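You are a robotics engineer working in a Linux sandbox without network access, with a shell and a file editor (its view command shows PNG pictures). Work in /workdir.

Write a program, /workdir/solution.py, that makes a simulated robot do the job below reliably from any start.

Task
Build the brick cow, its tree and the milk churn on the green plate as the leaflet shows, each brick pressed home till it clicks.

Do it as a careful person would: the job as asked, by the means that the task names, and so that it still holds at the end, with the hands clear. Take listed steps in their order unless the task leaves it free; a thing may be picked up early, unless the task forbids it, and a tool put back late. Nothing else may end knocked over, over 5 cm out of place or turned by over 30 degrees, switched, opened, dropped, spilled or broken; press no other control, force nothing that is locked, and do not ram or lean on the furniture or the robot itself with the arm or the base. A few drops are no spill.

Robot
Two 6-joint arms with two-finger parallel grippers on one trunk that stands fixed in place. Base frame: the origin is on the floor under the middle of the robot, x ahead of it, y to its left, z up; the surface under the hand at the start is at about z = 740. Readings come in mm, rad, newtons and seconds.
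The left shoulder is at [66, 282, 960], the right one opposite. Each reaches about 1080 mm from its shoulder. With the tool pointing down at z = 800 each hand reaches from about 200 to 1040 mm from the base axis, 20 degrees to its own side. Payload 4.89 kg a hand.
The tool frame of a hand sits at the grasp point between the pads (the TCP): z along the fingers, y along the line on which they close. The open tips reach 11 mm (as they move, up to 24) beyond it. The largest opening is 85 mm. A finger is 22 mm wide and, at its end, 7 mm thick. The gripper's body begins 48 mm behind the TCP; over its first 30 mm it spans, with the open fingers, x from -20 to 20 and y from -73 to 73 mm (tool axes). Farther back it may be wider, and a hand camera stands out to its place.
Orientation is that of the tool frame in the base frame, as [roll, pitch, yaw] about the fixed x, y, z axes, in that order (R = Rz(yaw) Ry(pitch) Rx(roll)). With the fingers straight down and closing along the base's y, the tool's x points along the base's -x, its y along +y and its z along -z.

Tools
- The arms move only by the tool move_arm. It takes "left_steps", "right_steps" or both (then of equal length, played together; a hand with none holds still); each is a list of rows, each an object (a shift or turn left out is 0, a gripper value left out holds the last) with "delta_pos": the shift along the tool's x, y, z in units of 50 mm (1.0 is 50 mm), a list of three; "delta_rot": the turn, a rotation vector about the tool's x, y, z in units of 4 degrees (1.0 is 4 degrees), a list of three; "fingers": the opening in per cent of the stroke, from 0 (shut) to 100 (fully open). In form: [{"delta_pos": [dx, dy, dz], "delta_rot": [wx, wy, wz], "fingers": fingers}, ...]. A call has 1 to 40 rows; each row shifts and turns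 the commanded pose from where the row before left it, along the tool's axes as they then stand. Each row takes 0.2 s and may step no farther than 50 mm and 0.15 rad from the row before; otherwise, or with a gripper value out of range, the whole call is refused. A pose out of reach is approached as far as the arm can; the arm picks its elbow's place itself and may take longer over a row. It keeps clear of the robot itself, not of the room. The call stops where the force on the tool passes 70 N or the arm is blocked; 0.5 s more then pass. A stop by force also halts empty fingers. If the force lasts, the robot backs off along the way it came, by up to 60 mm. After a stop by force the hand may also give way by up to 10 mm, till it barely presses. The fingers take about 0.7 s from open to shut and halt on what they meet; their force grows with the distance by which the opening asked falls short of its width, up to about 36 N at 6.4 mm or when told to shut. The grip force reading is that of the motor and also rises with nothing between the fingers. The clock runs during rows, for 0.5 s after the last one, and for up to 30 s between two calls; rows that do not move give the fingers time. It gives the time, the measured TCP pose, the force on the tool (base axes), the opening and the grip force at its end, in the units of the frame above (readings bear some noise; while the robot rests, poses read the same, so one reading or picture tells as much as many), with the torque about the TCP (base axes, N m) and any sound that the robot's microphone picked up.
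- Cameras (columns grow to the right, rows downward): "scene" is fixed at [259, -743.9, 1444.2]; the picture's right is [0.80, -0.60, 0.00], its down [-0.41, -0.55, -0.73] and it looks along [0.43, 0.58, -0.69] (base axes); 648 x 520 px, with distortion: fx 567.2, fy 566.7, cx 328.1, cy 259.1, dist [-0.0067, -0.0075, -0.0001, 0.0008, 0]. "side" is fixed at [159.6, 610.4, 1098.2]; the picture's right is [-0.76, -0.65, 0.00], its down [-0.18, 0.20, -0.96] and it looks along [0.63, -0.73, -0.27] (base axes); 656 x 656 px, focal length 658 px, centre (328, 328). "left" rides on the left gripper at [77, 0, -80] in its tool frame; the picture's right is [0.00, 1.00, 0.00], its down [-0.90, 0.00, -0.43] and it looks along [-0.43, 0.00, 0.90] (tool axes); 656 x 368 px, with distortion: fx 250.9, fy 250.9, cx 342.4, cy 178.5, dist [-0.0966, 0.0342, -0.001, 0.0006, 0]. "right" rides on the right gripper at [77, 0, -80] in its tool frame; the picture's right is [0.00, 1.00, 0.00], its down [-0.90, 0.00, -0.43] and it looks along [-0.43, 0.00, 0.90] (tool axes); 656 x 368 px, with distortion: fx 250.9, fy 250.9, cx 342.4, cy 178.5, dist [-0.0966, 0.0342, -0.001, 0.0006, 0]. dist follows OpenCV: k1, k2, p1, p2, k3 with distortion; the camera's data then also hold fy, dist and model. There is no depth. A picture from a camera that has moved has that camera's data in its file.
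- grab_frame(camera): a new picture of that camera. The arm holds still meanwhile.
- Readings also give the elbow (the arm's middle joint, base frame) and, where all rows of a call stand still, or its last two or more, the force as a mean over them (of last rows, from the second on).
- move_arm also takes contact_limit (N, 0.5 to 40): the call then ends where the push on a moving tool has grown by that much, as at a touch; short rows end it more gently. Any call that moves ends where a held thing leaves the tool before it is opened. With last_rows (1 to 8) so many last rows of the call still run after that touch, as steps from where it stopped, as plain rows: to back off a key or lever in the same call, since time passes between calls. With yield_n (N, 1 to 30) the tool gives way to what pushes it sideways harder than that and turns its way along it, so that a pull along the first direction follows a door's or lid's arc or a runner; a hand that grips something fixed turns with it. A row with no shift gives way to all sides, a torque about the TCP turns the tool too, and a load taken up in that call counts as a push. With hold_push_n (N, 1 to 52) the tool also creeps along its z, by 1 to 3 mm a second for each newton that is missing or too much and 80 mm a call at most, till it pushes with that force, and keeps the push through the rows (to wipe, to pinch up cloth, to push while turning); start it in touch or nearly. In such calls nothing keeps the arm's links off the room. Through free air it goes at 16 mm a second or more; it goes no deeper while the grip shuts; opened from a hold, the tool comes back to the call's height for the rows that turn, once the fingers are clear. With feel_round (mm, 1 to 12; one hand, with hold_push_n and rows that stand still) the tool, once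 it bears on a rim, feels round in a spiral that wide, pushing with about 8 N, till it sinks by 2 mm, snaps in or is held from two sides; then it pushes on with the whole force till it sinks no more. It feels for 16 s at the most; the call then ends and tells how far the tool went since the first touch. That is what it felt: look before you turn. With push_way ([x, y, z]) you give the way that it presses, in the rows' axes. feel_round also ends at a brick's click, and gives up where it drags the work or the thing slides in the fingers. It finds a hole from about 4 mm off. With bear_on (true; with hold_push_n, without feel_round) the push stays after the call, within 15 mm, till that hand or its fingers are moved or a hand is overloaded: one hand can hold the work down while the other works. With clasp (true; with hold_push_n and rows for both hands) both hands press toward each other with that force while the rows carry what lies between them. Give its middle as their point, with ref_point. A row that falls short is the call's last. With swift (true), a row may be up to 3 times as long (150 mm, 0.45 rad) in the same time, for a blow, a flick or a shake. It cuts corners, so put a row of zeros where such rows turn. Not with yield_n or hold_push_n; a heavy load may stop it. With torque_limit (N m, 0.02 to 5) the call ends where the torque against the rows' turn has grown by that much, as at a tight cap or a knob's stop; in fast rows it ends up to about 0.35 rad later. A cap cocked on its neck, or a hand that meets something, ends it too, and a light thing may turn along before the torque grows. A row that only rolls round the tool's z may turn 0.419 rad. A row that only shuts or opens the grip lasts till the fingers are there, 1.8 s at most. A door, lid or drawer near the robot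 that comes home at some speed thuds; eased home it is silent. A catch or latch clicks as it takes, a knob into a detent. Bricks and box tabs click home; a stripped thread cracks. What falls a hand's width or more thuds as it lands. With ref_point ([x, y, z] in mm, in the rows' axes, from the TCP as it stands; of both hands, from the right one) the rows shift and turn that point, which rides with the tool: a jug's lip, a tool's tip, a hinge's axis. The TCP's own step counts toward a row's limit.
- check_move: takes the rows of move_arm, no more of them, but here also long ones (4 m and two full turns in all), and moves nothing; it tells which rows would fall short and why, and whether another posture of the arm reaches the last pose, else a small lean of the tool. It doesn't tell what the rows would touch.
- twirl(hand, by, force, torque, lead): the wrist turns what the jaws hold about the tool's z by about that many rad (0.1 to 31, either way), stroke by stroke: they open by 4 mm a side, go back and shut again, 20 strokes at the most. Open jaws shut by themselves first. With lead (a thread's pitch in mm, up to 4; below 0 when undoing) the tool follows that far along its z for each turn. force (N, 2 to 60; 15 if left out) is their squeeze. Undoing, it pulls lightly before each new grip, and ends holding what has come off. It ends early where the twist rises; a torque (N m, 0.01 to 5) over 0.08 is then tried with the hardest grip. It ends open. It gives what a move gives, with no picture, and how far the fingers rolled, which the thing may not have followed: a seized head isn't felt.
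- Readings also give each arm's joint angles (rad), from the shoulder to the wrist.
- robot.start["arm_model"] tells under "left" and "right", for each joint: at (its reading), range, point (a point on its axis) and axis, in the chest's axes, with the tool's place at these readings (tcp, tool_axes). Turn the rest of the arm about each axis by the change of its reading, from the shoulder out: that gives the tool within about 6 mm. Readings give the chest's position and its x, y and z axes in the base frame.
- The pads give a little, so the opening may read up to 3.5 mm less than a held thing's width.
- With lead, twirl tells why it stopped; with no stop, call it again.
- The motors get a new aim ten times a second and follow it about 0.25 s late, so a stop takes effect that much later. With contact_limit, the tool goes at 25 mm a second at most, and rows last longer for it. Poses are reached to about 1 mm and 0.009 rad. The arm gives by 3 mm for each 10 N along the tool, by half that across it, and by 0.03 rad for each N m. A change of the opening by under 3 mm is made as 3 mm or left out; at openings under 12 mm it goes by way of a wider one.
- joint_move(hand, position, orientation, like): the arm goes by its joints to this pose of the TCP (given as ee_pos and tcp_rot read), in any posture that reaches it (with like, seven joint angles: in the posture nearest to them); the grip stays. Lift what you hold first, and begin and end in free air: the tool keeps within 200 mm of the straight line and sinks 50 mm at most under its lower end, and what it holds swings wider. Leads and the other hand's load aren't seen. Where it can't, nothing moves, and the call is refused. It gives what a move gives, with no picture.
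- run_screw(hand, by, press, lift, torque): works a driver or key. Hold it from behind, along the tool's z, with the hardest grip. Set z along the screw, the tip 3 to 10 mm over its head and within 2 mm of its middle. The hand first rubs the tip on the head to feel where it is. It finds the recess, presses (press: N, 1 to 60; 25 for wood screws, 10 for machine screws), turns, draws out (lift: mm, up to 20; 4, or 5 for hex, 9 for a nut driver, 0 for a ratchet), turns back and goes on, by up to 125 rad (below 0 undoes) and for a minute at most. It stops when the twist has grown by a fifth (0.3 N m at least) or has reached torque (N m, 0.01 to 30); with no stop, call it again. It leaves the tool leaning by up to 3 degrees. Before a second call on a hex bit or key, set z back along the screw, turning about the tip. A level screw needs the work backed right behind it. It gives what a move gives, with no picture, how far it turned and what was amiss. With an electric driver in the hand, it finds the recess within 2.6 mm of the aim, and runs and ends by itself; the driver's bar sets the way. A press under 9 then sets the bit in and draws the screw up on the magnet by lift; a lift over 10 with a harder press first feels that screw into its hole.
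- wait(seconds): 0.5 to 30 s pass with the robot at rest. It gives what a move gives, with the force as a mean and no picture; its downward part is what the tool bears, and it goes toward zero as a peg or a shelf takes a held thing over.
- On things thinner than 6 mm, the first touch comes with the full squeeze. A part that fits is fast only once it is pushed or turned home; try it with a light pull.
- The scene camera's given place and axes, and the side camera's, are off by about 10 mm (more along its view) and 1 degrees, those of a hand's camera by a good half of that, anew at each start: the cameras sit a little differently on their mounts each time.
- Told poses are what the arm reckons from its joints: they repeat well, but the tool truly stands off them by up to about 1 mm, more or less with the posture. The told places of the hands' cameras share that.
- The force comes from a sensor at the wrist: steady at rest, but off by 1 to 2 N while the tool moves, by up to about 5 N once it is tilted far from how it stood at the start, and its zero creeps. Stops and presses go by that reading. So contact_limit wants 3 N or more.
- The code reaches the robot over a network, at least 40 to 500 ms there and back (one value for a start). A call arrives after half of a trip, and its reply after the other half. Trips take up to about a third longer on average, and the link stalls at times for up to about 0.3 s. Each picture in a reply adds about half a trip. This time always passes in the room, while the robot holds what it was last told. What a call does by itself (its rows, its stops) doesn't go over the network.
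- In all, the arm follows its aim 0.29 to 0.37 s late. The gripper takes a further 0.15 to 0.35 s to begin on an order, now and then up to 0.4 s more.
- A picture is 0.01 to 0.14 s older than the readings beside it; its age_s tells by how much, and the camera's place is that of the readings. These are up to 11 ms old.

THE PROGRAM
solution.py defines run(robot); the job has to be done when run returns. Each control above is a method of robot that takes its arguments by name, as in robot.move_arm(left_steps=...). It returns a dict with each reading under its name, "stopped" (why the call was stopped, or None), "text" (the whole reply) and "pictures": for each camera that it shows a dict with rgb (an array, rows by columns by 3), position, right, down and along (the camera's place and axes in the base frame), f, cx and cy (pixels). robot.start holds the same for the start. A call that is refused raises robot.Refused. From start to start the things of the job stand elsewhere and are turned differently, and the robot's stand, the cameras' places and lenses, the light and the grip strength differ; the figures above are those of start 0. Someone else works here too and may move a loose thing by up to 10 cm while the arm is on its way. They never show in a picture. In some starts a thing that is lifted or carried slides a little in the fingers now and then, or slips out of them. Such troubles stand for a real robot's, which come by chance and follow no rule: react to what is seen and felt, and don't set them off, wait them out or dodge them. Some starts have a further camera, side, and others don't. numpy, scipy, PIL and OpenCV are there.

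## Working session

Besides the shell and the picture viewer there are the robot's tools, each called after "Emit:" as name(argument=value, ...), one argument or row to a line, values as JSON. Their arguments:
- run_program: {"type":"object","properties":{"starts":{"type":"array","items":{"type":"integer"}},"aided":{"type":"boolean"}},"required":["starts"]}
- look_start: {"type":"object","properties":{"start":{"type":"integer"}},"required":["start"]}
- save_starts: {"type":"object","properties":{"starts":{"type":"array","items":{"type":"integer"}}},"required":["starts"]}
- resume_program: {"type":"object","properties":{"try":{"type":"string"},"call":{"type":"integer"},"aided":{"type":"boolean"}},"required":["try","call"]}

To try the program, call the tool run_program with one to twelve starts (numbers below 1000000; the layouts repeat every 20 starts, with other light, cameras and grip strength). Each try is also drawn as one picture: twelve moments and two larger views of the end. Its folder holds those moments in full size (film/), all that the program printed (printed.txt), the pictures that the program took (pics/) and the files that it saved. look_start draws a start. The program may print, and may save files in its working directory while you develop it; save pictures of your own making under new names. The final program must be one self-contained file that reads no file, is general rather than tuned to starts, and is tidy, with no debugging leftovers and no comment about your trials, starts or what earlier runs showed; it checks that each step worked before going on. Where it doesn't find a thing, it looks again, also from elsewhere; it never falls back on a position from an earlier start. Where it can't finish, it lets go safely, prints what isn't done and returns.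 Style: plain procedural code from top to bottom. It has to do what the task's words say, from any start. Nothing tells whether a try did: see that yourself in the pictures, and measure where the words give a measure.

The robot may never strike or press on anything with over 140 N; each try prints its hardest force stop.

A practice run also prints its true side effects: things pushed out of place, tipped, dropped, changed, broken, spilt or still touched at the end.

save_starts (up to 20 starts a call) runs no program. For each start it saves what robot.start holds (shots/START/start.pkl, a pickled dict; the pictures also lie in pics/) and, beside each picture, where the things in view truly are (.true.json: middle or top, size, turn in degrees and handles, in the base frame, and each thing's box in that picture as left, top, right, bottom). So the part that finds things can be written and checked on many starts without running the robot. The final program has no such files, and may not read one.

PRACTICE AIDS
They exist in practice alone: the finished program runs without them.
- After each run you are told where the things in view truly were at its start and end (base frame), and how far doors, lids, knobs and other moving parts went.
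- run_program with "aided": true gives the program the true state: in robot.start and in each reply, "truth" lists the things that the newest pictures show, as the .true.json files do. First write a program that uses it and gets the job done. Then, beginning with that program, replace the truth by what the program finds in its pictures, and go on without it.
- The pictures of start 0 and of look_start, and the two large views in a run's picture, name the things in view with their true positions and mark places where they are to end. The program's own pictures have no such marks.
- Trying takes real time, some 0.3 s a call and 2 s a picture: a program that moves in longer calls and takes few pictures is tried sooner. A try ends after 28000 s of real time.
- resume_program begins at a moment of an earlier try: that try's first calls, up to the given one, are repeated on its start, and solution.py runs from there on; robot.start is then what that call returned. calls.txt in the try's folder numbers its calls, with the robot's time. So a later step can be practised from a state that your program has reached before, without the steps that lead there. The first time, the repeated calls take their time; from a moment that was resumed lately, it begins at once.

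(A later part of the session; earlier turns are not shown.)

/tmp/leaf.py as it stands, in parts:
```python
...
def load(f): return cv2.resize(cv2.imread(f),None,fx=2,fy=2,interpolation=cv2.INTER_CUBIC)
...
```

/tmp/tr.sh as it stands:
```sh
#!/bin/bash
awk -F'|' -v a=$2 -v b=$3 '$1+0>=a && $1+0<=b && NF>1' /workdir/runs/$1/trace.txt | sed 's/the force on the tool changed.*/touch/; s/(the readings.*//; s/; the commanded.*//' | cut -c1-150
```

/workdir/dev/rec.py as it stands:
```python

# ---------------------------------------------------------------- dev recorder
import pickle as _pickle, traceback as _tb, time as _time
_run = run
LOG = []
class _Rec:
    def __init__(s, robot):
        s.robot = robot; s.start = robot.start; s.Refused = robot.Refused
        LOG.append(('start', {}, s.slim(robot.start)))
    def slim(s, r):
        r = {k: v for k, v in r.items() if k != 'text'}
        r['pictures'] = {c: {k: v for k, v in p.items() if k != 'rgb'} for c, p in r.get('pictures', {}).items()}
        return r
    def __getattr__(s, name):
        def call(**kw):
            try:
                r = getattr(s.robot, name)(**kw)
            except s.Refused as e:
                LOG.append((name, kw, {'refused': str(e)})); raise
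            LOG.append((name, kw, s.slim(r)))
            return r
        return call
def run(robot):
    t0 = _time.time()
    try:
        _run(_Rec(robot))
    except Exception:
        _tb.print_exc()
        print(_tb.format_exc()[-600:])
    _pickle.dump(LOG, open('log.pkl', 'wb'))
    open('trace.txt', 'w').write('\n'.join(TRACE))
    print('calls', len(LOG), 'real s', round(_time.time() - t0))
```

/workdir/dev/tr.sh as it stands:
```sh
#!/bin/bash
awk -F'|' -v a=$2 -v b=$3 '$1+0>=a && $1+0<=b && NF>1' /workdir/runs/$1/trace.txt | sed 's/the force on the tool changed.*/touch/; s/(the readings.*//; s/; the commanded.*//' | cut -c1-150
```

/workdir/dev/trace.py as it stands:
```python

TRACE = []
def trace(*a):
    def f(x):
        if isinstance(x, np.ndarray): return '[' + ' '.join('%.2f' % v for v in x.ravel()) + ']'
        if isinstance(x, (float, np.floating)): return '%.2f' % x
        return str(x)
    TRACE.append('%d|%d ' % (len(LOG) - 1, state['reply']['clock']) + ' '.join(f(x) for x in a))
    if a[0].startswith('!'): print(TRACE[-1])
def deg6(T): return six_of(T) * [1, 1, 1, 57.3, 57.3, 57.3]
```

View /tmp/crop.png

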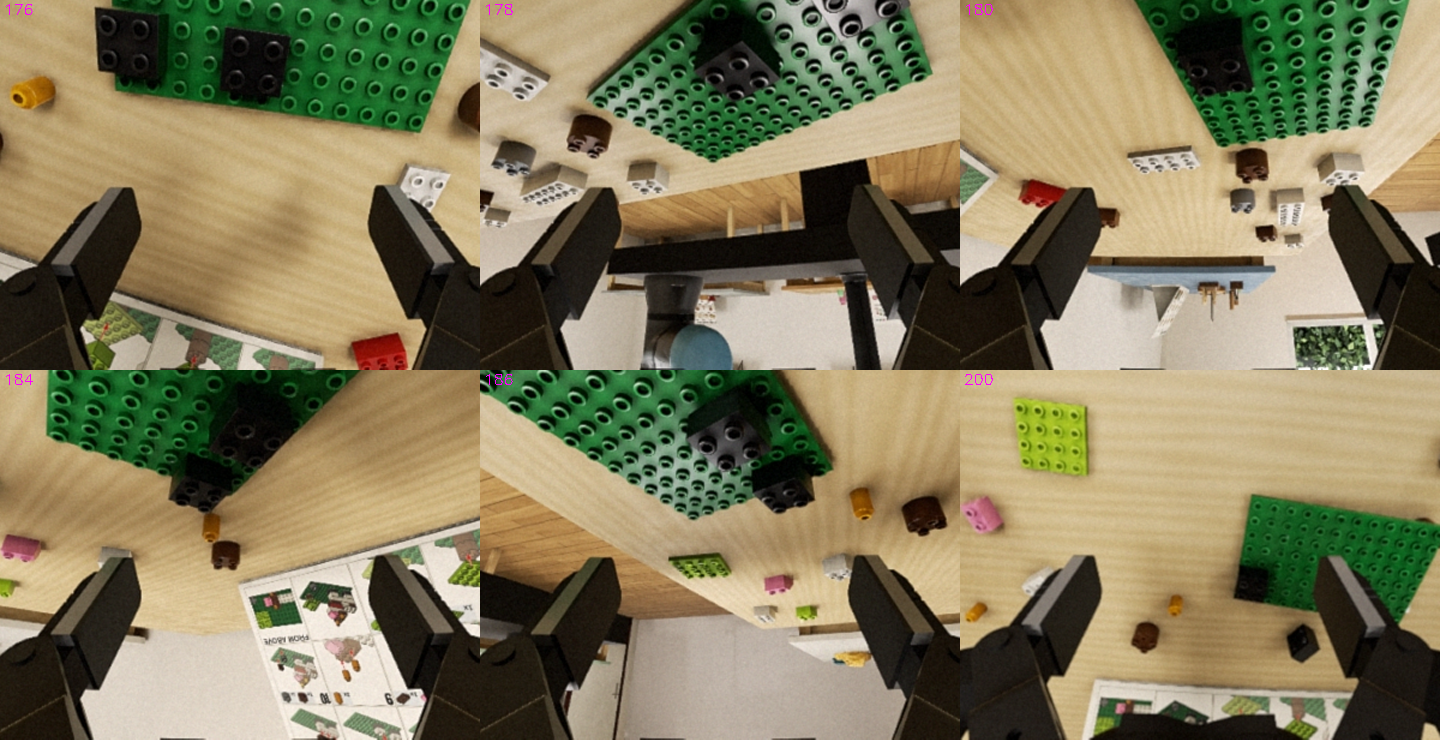

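```bash
cd /workdir && python3 - <<'EOF'
import pickle,numpy as np,glob
D=[]
for f in sorted(glob.glob('runs/022_*/log.pkl')):
    L=pickle.load(open(f,'rb'))
    for i,(n,k,r) in enumerate(L):
        if n=='move_arm':
            h='left' if 'left_steps' in k else 'right'
            s=k[h+'_steps']
            if s==[{'fingers':0.0}] and r[h+'_gripper_width']>10 and L[i-1][0]=='move_arm':
                p=L[i-1][2];D.append((r[h+'_wrist_force'][2]-p[h+'_wrist_force'][2],r[h+'_ee_pos'][2]-p[h+'_ee_pos'][2]))
D=np.array(D);print(len(D),np.percentile(D,[5,25,50,75,95],axis=0).T)
EOF
dev/tr.sh 023_start70 470 475; dev/tr.sh 023_start70 560 670 | grep -v "rim\|plate" | cut -c1-100
```

```text
259 [[-0.3 -0.1  0.1  0.3  0.7]
 [-0.1  0.   0.1  0.1  0.2]]
470|650  press 12.00 h 0.26 F 12.50 side [0.80 -3.96] xy [0.15 0.37]
471|651 reply click None
471|651  press 14.00 h 0.16 F 15.90 side [1.30 -4.07] xy [0.25 0.37]
474|656 !no plan brown 2x4
560|765 hover [0.46 -0.20 6.63 0.14 -0.17 -0.06] 0.52 0.00
562|767 hover [0.00 -0.31 6.63 -0.26 -0.06 -0.12] 0.33 0.40
562|767 !FAULT wrong lean
563|769  press 6.00 h 3.01 F 4.10 side [0.49 -1.13] xy [0.51 0.28]
564|770  press 8.00 h 2.61 F 8.30 side [0.28 -2.17] xy [0.61 0.38]
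565|771 reply pop None
565|771  press 10.00 h 2.21 F 10.90 side [0.17 -2.10] xy [1.31 0.09]
574|784  press 6.00 h 0.61 F -0.20 side [0.10 -0.10] xy [-0.24 -0.15]
575|785  press 8.00 h -0.59 F 1.90 side [0.29 -0.22] xy [-0.23 -0.24]
576|786  press 10.00 h -0.69 F 4.80 side [0.07 -0.74] xy [-0.23 -0.24]
577|787 reply click None
577|787  press 12.00 h -0.79 F 9.10 side [-0.46 -1.48] xy [-0.53 -0.14]
578|788  press 14.00 h -1.19 F 13.30 side [-0.89 -2.32] xy [-1.03 0.16]
579|789  press 16.00 h -1.29 F 18.10 side [-1.52 -2.07] xy [-0.93 0.16]
580|790  press 18.00 h -1.39 F 22.50 side [-1.45 -2.91] xy [-0.93 0.26]
581|791  press 20.00 h -1.39 F 27.20 side [-1.38 -3.75] xy [-0.93 0.36]
582|793  press 22.00 h -1.39 F 31.50 side [-1.21 -4.68] xy [-0.93 0.46]
584|795 !firm up {'click': 13, 'pop': 1} 1
590|802  press 6.00 h 1.16 F 0.50 side [0.20 -0.00] xy [-0.00 0.22]
591|803  press 8.00 h -0.64 F 0.90 side [0.20 0.20] xy [0.00 0.23]
592|804  press 10.00 h -0.74 F 5.00 side [0.39 -0.63] xy [0.00 0.23]
593|805  press 12.00 h -0.84 F 9.40 side [0.59 -1.96] xy [0.00 0.33]
594|806  press 14.00 h -1.04 F 13.70 side [0.68 -2.88] xy [-0.10 0.33]
595|807  press 16.00 h -1.14 F 18.80 side [0.97 -4.12] xy [-0.10 0.43]
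596|808  press 18.00 h -1.14 F 23.40 side [1.27 -5.14] xy [-0.20 0.53]
597|809  press 20.00 h -1.34 F 28.10 side [1.56 -6.47] xy [0.20 0.43]
598|811  press 22.00 h -1.34 F 30.00 side [2.06 -7.08] xy [0.10 0.63]
599|812  press 24.00 h -1.34 F 34.20 side [-0.05 -6.92] xy [0.20 0.63]
601|814 !firm up {'click': 13, 'pop': 1} 1
601|814 !no click pink slope
607|821  press 6.00 h 1.88 F 2.30 side [-0.40 0.38] xy [-0.61 0.51]
608|822  press 8.00 h 1.68 F 6.40 side [0.00 -0.76] xy [-0.61 0.51]
609|823  press 10.00 h 1.38 F 11.20 side [2.11 -2.59] xy [-0.81 0.71]
610|824  press 12.00 h -0.52 F 9.80 side [3.10 -0.57] xy [-1.01 0.33]
611|825  press 14.00 h -0.62 F 14.30 side [2.41 -3.01] xy [-0.91 0.63]
612|826  press 16.00 h -0.62 F 18.70 side [3.71 -2.25] xy [-0.91 0.53]
613|827  press 18.00 h -0.72 F 23.10 side [3.91 -2.89] xy [-0.91 0.53]
614|828  press 20.00 h -0.82 F 27.70 side [4.11 -3.83] xy [-0.91 0.63]
622|837  press 6.00 h 0.92 F -0.10 side [0.30 0.50] xy [0.57 -0.07]
623|838  press 8.00 h 0.02 F 2.50 side [-0.00 0.48] xy [0.47 0.14]
624|839  press 10.00 h -0.08 F 7.10 side [0.10 -0.56] xy [0.47 0.24]
625|840  press 12.00 h -0.08 F 11.20 side [0.20 -1.20] xy [0.47 0.24]
626|841  press 14.00 h -0.18 F 15.90 side [0.40 -2.54] xy [0.46 0.34]
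627|842  press 16.00 h -0.18 F 20.40 side [0.50 -3.28] xy [0.46 0.44]
628|843  press 18.00 h -0.28 F 24.90 side [1.00 -4.02] xy [0.46 0.54]
629|844  press 20.00 h -0.28 F 29.30 side [1.11 -4.76] xy [0.46 0.64]
630|845  press 22.00 h -0.28 F 31.40 side [2.20 -3.77] xy [0.36 0.54]
632|848 !firm up {'click': 13, 'pop': 1} 1
638|855  press 6.00 h 1.06 F 0.40 side [0.70 0.50] xy [0.39 0.04]
639|856  press 8.00 h -0.54 F 1.60 side [0.10 -0.21] xy [0.29 0.16]
640|857  press 10.00 h -0.54 F 7.10 side [0.11 -1.47] xy [0.19 0.16]
641|858  press 12.00 h -0.64 F 11.80 side [0.42 -2.71] xy [0.19 0.16]
642|859  press 14.00 h -0.64 F 14.10 side [0.72 -3.23] xy [0.19 0.26]
643|860  press 16.00 h -0.74 F 18.60 side [0.83 -4.27] xy [0.09 0.36]
644|861  press 18.00 h -0.74 F 23.20 side [1.23 -5.31] xy [0.09 0.46]
645|862  press 20.00 h -0.84 F 27.70 side [1.54 -6.65] xy [-0.01 0.56]
646|863  press 22.00 h -0.84 F 31.80 side [1.85 -7.89] xy [-0.01 0.66]
648|866 !firm up {'click': 13, 'pop': 1} 1
648|866 !no click pink slope
654|872  press 6.00 h 0.92 F 0.70 side [-0.10 -0.11] xy [-0.65 0.20]
655|873  press 8.00 h -0.28 F 3.00 side [0.20 -0.23] xy [-0.55 0.41]
656|875  press 10.00 h -0.38 F 7.90 side [0.50 -1.08] xy [-0.55 0.42]
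657|876  press 12.00 h -0.38 F 12.40 side [3.70 -1.31] xy [-0.75 0.41]
658|877  press 14.00 h -0.48 F 16.80 side [4.10 -1.85] xy [-0.75 0.52]
659|878  press 16.00 h -0.58 F 21.30 side [4.20 -2.99] xy [-0.75 0.62]
660|879  press 18.00 h -0.58 F 23.70 side [4.20 -3.22] xy [-0.85 0.72]
661|880  press 20.00 h -0.68 F 28.10 side [4.51 -4.46] xy [-0.75 0.82]
662|881  press 22.00 h -0.68 F 32.50 side [4.71 -5.41] xy [-0.75 0.92]
663|882  press 24.00 h -0.88 F 37.10 side [5.31 -6.45] xy [-0.85 0.92]
664|883 reply click None
666|885 PLAN 13 yellow round right direct 0.19 at [410.00 -294.00] grasp [0.00 0.00 0.00] tilt 0.00
668|889 sight yellow round scan 0.89 fit 0.80 moved [0.68 -0.24 -0.18 0.00]
```

```bash
cd /workdir && wc -l src/*.py && cat build.sh && ls
```

```text
  230 src/1_head.py
  140 src/2_arm.py
  354 src/3_see.py
  121 src/4_survey.py
  188 src/5_plan.py
  306 src/6_act.py
  263 src/7_fallen.py
   78 src/8_main.py
 1680 total
#!/bin/bash
cd /workdir
if [ "$1" = final ]; then cat src/[1-9]_*.py | grep -v '# DEV$' > solution.py
else (cat src/[1-9]_*.py dev/trace.py dev/rec.py; [ -n "$2" ] && cat "$2") > solution.py; fi
python3 -m py_compile solution.py && wc -l solution.py
__pycache__
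build.sh
dev
pics
runs
shots
solution.py
src
start0
```

```bash
cd /workdir && cat src/1_head.py src/2_arm.py
```

```text
"""Builds the brick cow, its tree and the milk churn on the green plate.

The hand cameras survey the table and are calibrated on the plate's studs. Each
brick is then found again from close by, gripped, lined up over its studs and
pressed till it clicks. Lengths are in mm, angles in rad, poses are 4 x 4 matrices.
"""
from itertools import product

import cv2
import numpy as np
from scipy.ndimage import gaussian_filter
from scipy.optimize import least_squares, linear_sum_assignment
from scipy.spatial.transform import Rotation

PITCH, BRICK, THIN = 16.0, 19.2, 6.4
STUD_HEIGHT, STUD_RADIUS, HOLE_RADIUS = 4.5, 4.7, 2.7

# Colour, shape, studs along x, studs along y, height. A part's frame is at the middle of its underside.
PLATE = 'green base plate'
KINDS = {
    PLATE: ('green', 'box', 12, 8, THIN),
    'black 2x2': ('black', 'box', 2, 2, BRICK),
    'white 2x2': ('pale', 'box', 2, 2, BRICK),
    'white 2x4': ('pale', 'box', 4, 2, BRICK),
    'white 2x6': ('pale', 'box', 6, 2, BRICK),
    'white 2x4 plate': ('pale', 'box', 4, 2, THIN),
    'brown 2x2': ('brown', 'box', 2, 2, BRICK),
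    'brown 2x3': ('brown', 'box', 3, 2, BRICK),
    'brown 2x4': ('brown', 'box', 4, 2, BRICK),
    'brown round': ('brown', 'round', 2, 2, BRICK),
    'red 2x3': ('red', 'box', 3, 2, BRICK),
    'pink slope': ('pink', 'slope', 2, 2, BRICK),
    'yellow round': ('yellow', 'round', 1, 1, BRICK),
    'grey round': ('pale', 'round', 2, 2, BRICK),
    'lime 4x4 plate': ('lime', 'box', 4, 4, THIN),
    'lime 2x2': ('lime', 'box', 2, 2, BRICK),
}

# The leaflet, in its order: the part, its middle in studs from the plate's corner,
# the height of its underside over the plate in bricks, and its quarter turns.
LEAFLET = [
    ('black 2x2', 1, 2, 0, 0), ('black 2x2', 5, 2, 0, 0),
    ('white 2x2', 1, 2, 1, 0), ('white 2x2', 5, 2, 1, 0),
    ('white 2x6', 3, 2, 2, 0),
    ('brown 2x2', 1, 2, 3, 0), ('white 2x2', 3, 2, 3, 0), ('brown 2x3', 5.5, 2, 3, 0),
    ('red 2x3', 5.5, 2, 4, 0), ('white 2x4 plate', 2, 2, 4, 0),
    ('white 2x4', 6, 2, 5, 0),
    ('brown 2x4', 5, 2, 6, 1), ('pink slope', 7, 2, 6, 0),
    ('yellow round', 5.5, 0.5, 7, 0), ('yellow round', 5.5, 3.5, 7, 0),
    ('brown round', 10, 6, 0, 0), ('grey round', 11, 1, 0, 0),
    ('brown round', 10, 6, 1, 0),
    ('lime 4x4 plate', 10, 6, 2, 0),
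    ('lime 2x2', 10, 6, 7 / 3, 0),
]

SIDE = {'left': 1, 'right': -1}
SHOULDERS = {'left': (60, 420, 960), 'right': (60, -420, 960)}
TABLE_GUESS = 740.0
HOVER, ENTERED = 7.0, 2.3  # heights over the seat: where a press begins, and below which the studs have entered
OFFSETS = [(0, 0), (0, 0), (0.8, 0), (-0.8, 0), (0, 0.8), (0, -0.8)]
GRID_X, GRID_Y = np.arange(280.0, 1200, 2), np.arange(-850.0, 850, 2)
CAMERA_MOUNT = np.array([[0, -0.90278, -0.43010, 77], [1, 0, 0, 0], [0, -0.43010, 0.90278, -80], [0, 0, 0, 1]])

# What the program knows as it goes; run() fills it.
state = {}
inv = np.linalg.inv


# ---------------------------------------------------------------- poses and shapes

def frame(position, rotation):
    pose = np.eye(4)
    pose[:3, :3], pose[:3, 3] = rotation.as_matrix(), position
    return pose


def flat(x, y, z, yaw=0.0):
    c, s = np.cos(yaw), np.sin(yaw)
    return np.array([[c, -s, 0, x], [s, c, 0, y], [0, 0, 1, z], [0, 0, 0, 1]])


def stance(x, y, z, yaw=0.0, tilt=0.0):
    """A tool pose with the fingers down, or tilted towards the yaw's direction, and the camera behind them."""
    return frame((x, y, z), Rotation.from_euler('yz', [np.pi - tilt, yaw]))


def nudge(six):
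    return frame(six[:3], Rotation.from_rotvec(six[3:6]))


def six_of(pose):
    return np.r_[pose[:3, 3], Rotation.from_matrix(pose[:3, :3]).as_rotvec()]


def carry(pose, points):
    return points @ pose[:3, :3].T + pose[:3, 3]


def wrap(angle):
    return (angle + np.pi) % (2 * np.pi) - np.pi


def heading(pose):
    return np.arctan2(-pose[0, 1], pose[1, 1])


def half_size(kind):
    return np.array(KINDS[kind][2:4]) * PITCH / 2 - 0.1


def symmetry(kind):
    """The smallest turn that leaves a part looking the same."""
    _, shape, along, across, _ = KINDS[kind]
    return 2 * np.pi if shape == 'slope' else np.pi / 2 if along == across else np.pi


def studs_of(kind, every_cell=False):
    _, shape, along, across, _ = KINDS[kind]
    cells = PITCH * np.array([[i - (along - 1) / 2, j - (across - 1) / 2] for i in range(along) for j in range(across)])
    return cells[cells[:, 0] < 0] if shape == 'slope' and not every_cell else cells


def outside(kind, xy):
    """How far points of a part's own frame lie outside its footprint; below 0 inside."""
    if KINDS[kind][1] == 'round':
        return np.hypot(xy[..., 0], xy[..., 1]) - half_size(kind)[0]
    over = np.abs(xy[..., :2]) - half_size(kind)
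    return np.linalg.norm(np.maximum(over, 0), axis=-1) + np.minimum(over.max(-1), 0)


def circle(count):
    angles = (np.arange(count) + 0.5) * 2 * np.pi / count
    return np.stack([np.cos(angles), np.sin(angles)], 1)


def top_outline(kind):
    """Points round a part's level top, 2 mm apart, and their outward normals."""
    shape, (a, b) = KINDS[kind][1], half_size(kind)
    if shape == 'round':
        normals = circle(int(np.pi * a))
        return a * normals, normals
    front = 0 if shape == 'slope' else a
    edge = [(x, s * b, 0, s) for s in (-1, 1) for x in np.arange(2 - a, front - 1, 2)]
    edge += [(x, y, s, 0) for x, s in ((-a, -1), (front, 1)) for y in np.arange(2 - b, b - 1, 2)]
    return np.array(edge)[:, :2], np.array(edge)[:, 2:]


def box_corners(low, high):
    return np.array([[x, y, z] for x in (low[0], high[0]) for y in (low[1], high[1]) for z in (low[2], high[2])], float)


def part_corners(kind, pose):
    return carry(pose, box_corners((*-half_size(kind), 0), (*half_size(kind), KINDS[kind][4] + STUD_HEIGHT)))


def hull_points(kind):
    """Points that span a part: the corners or rims of its body, and the rims of its studs."""
    (a, b), shape, height = half_size(kind), KINDS[kind][1], KINDS[kind][4]
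    foot = a * circle(20) if shape == 'round' else np.array([[-a, -b], [-a, b], [a, b], [a, -b]])
    top = np.minimum(foot, (0, b)) if shape == 'slope' else foot
    studs = (studs_of(kind)[:, None] + STUD_RADIUS * circle(8)).reshape(-1, 2)
    rings = ((foot, 0), (foot, 4), (top, height), (studs, height + STUD_HEIGHT))
    return np.vstack([np.c_[ring, np.full(len(ring), z)] for ring, z in rings])


def box_skin(low, high, spacing):
    axes = [np.linspace(a, b, 2 + int(abs(b - a) / spacing)) for a, b in zip(low, high)]
    grid = np.stack(np.meshgrid(*axes), -1).reshape(-1, 3)
    return grid[((grid == low) | (grid == high)).any(1)]


def fingertip(opening):
    """How far the fingertips reach beyond the TCP."""
    return np.sqrt(57 ** 2 - (opening / 2 - 6) ** 2) - 32.8


def gripper_boxes(opening):
    """Boxes in the tool frame that hold the pads, the knuckles, the body, the wrist and the camera."""
    tip, half = fingertip(opening), opening / 2
    boxes = [((-11, s * half, tip - 38), (11, s * (half + 7.5), tip)) for s in (-1, 1)]
    boxes += [((-11, s * half, tip - 38), (11, s * (half + 12), tip - 24)) for s in (-1, 1)]
    boxes += [((-20, s * half, tip - 62), (20, s * (half + 32), tip - 36)) for s in (-1, 1)]
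    return boxes + [((-20, -75, -103), (20, 75, -48)), ((-56, -45, -300), (45, 45, -84)), ((38, -22, -116), (97, 22, -84))]


def built_parts():
    return [(kind, state['plate'] @ seat) for kind, seat in state['built']]


def missing():
    """The kinds of the parts that are neither built nor known to stand loose."""
    wanted = [kind for kind, *_ in LEAFLET[len(state['built']):]]
    for part in state['loose']:
        wanted.remove(part['kind'])
    return wanted


def obstacles(without=None):
    """All that stands on the table, as kinds and poses."""
    things = [(part['kind'], part['pose']) for part in state['loose'] if part is not without]
    return things + ([] if state['plate'] is None else [(PLATE, state['plate'])] + built_parts())


def hand_skin(opening, held=None):
    """Points all over the gripper, and over the part that it holds, in the tool frame."""
    opening = round(opening)
    if opening not in state['skins']:
        state['skins'][opening] = np.vstack([box_skin(*box, 3 if i < 2 else 8) for i, box in enumerate(gripper_boxes(opening))])
    if held is None:
        return state['skins'][opening]
    half = half_size(held['kind'])
    return np.vstack([state['skins'][opening], carry(held['grip'], box_skin((*-half, 0), (*half, KINDS[held['kind']][4]), 7))])


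def clearance(pose, skin, things):
    """The room between these points of the tool and the things or the leaning leaflet; room above counts threefold."""
    points = carry(pose, skin)
    if points[:, 2].min() < state['table'] + 0.6:
        return 0
    foot = state['foot'][np.searchsorted(GRID_Y[:-1], points[:, 1])]
    room = (foot + 0.55 * (points[:, 2] - state['table']) - points[:, 0]).min() - 6
    for kind, place in things:
        top = place[2, 3] + KINDS[kind][4]
        if np.hypot(*(place - pose)[:2, 3]) < 170 + half_size(kind)[0] and top > pose[2, 3] - 80:
            low = points[points[:, 2] < top + 15]
            if len(low):
                beside, above = outside(kind, carry(inv(place), low)), 3 * (low[:, 2] - top)
                room = min(room, np.maximum(beside, above).min(), np.maximum(beside + 3.2, above - 3 * STUD_HEIGHT).min())
    return room


# ---------------------------------------------------------------- the arms

def forearm_end(hand, pose):
    """Where the wrist begins for this tool pose, from the shoulder, and which way the arm then points."""
    wrist = pose[:3, 3] - 242.2 * pose[:3, 2] - SHOULDERS[hand]
    azimuth = np.arctan2(wrist[1], wrist[0]) + SIDE[hand] * np.arcsin(134 / max(np.hypot(*wrist[:2]), 134))
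    link = np.cross(pose[:3, 2], [-np.sin(azimuth), np.cos(azimuth), 0])
    return wrist - 100 * link / np.linalg.norm(link), azimuth


def arm_span(hand, pose):
    """How far the upper arm and forearm have to stretch for this tool pose, and which way the arm then points."""
    joint, azimuth = forearm_end(hand, pose)
    return np.hypot(joint[0] * np.cos(azimuth) + joint[1] * np.sin(azimuth), joint[2]), azimuth


def wrist_clear(hand, pose):
    """Whether the forearm's end, which hangs low behind a tilted tool, keeps off what is built."""
    if pose[2, 2] < -0.95:
        return True
    joint = forearm_end(hand, pose)[0] + SHOULDERS[hand]
    return all(place[2, 3] < joint[2] - 80 or np.hypot(*(place[:2, 3] - joint[:2])) > 230 for _, place in built_parts())


def reachable(hand, pose):
    span, azimuth = arm_span(hand, pose)
    return (250 < span < 805 and abs(wrap(heading(pose) - azimuth)) < 2.7
            and SIDE[hand] * pose[1, 3] > -270 and wrist_clear(hand, pose))


def drawn_in(hand, pose):
    """The pose, shifted towards the shoulder as far as the arm's length asks."""
    while arm_span(hand, pose)[0] > 804:
        azimuth = arm_span(hand, pose)[1]
        pose = flat(-3 * np.cos(azimuth), -3 * np.sin(azimuth), 0) @ pose
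    return pose


def raised(pose, by):
    return flat(0, 0, by) @ pose


def reading(hand, name):
    return state['reply'][f'{hand}_{name}']


def tool(hand):
    return frame(reading(hand, 'ee_pos'), Rotation.from_euler('xyz', reading(hand, 'tcp_rot')))


def between(hand, start, goal, step=45):
    """Poses along the straight way, one for each row, turning the way round that the wrist allows."""
    yaws = [azimuth + wrap(heading(pose) - azimuth) for pose in (start, goal) for azimuth in [arm_span(hand, pose)[1]]]
    first, last = (flat(0, 0, 0, -yaw) @ pose for yaw, pose in zip(yaws, (start, goal)))
    lean, shift, turn = six_of(inv(first) @ last)[3:], (goal - start)[:3, 3], yaws[1] - yaws[0]
    count = int(max(np.linalg.norm(shift) / step, np.hypot(turn, np.linalg.norm(lean)) / 0.135)) + 1
    return [flat(*(start[:3, 3] + t * shift), yaws[0] + t * turn)
            @ frame((0, 0, 0), Rotation.from_matrix(first[:3, :3]) * Rotation.from_rotvec(t * lean))
            for t in np.arange(1, count + 1) / count]


def send(hand, rows, **limits):
    """Plays rows, 40 to a call. False if a call was stopped."""
    for first in range(0, len(rows), 40):
        state['reply'] = state['robot'].move_arm(**{hand + '_steps': rows[first:first + 40]}, **limits)
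        for sound in state['heard']:
            state['heard'][sound] += str(state['reply'].get('heard')).count(sound)
        if state['reply'].get('heard') or state['reply']['stopped']: trace('reply', state['reply'].get('heard'), str(state['reply']['stopped'])[:75])  # DEV
        if state['reply']['stopped']:
            state['aim'][hand] = tool(hand)
            return False
    return True


def move(hand, *goals, opening=None, pressing=False, step=45, **limits):
    """Goes through the poses in straight lines, resting at each. The rows count from the last aim, which a pressing tool lags behind."""
    rows = []
    for goal in goals:
        poses = [state['aim'][hand]] + between(hand, state['aim'][hand], goal, step)
        rows += [{'delta_pos': (six[:3] / 50).tolist(), 'delta_rot': (np.degrees(six[3:]) / 4).tolist()}
                 for six in (six_of(inv(a) @ b) for a, b in zip(poses, poses[1:]))] + [{}]
        state['aim'][hand] = goal
    if opening is not None:
        rows[0]['fingers'] = min(100.0, opening / 0.851)
    if not send(hand, rows, **limits):
        return False
    if pressing:
        return True
    miss = six_of(inv(goals[-1]) @ tool(hand))
    distance, turn = np.linalg.norm(miss[:3]), np.linalg.norm(miss[3:])
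    state['aim'][hand] = goals[-1] @ nudge(miss / 2 if distance < 1.2 and turn < 0.015 else miss)
    if not (distance < 4 and turn < 0.03): trace('!missed', hand, miss, goals[-1][:3, 3], np.array(reading(hand, 'wrist_force')))  # DEV
    return distance < 4 and turn < 0.03


def set_fingers(hand, opening):
    send(hand, [{'fingers': min(100.0, opening / 0.851)}])
    return reading(hand, 'gripper_width')


def holding():
    """Whether the fingers still have the part between them."""
    held = state['held']
    return held is not None and abs(reading(held['hand'], 'gripper_width') - held['width']) < 4


def travel(hand, goal, opening=None):
    """Up, across and down to the goal, as low as all that stands on the table allows."""
    if hand != state['busy']:
        park()
        state['busy'] = hand
    skin = hand_skin(max(reading(hand, 'gripper_width'), opening or 0), state['held'])
    things = obstacles()
    for _ in range(2):
        start = state['aim'][hand]
        for height in state['table'] + np.arange(70, 330, 15):
            way = [drawn_in(hand, raised(pose, max(0, height - pose[2, 3]))) for pose in (start, goal)]
            farthest = max(between(hand, *way), key=lambda pose: arm_span(hand, pose)[0])
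            if arm_span(hand, farthest)[0] > 810:
                way.insert(1, drawn_in(hand, farthest))
            poses = way[:1] + [pose for leg in zip(way, way[1:]) for pose in between(hand, *leg, 20)]
            if all(clearance(pose, skin, things) > 20 and wrist_clear(hand, pose) for pose in poses):
                break
        if way[0][2, 3] > start[2, 3] + 1 and opening is not None:
            move(hand, way.pop(0))
        way = [pose for pose in way if min(abs(pose - end).max() for end in (start, goal)) > 1]
        if move(hand, *way, goal, opening=opening, step=45 if state['held'] is None else 25):
            return True
        if state['held'] is not None and not holding():
            break
    return False


def park():
    hand = state['busy']
    if hand is not None:
        travel(hand, stance(500, 540 * SIDE[hand], 1000))
    state['busy'] = None
```

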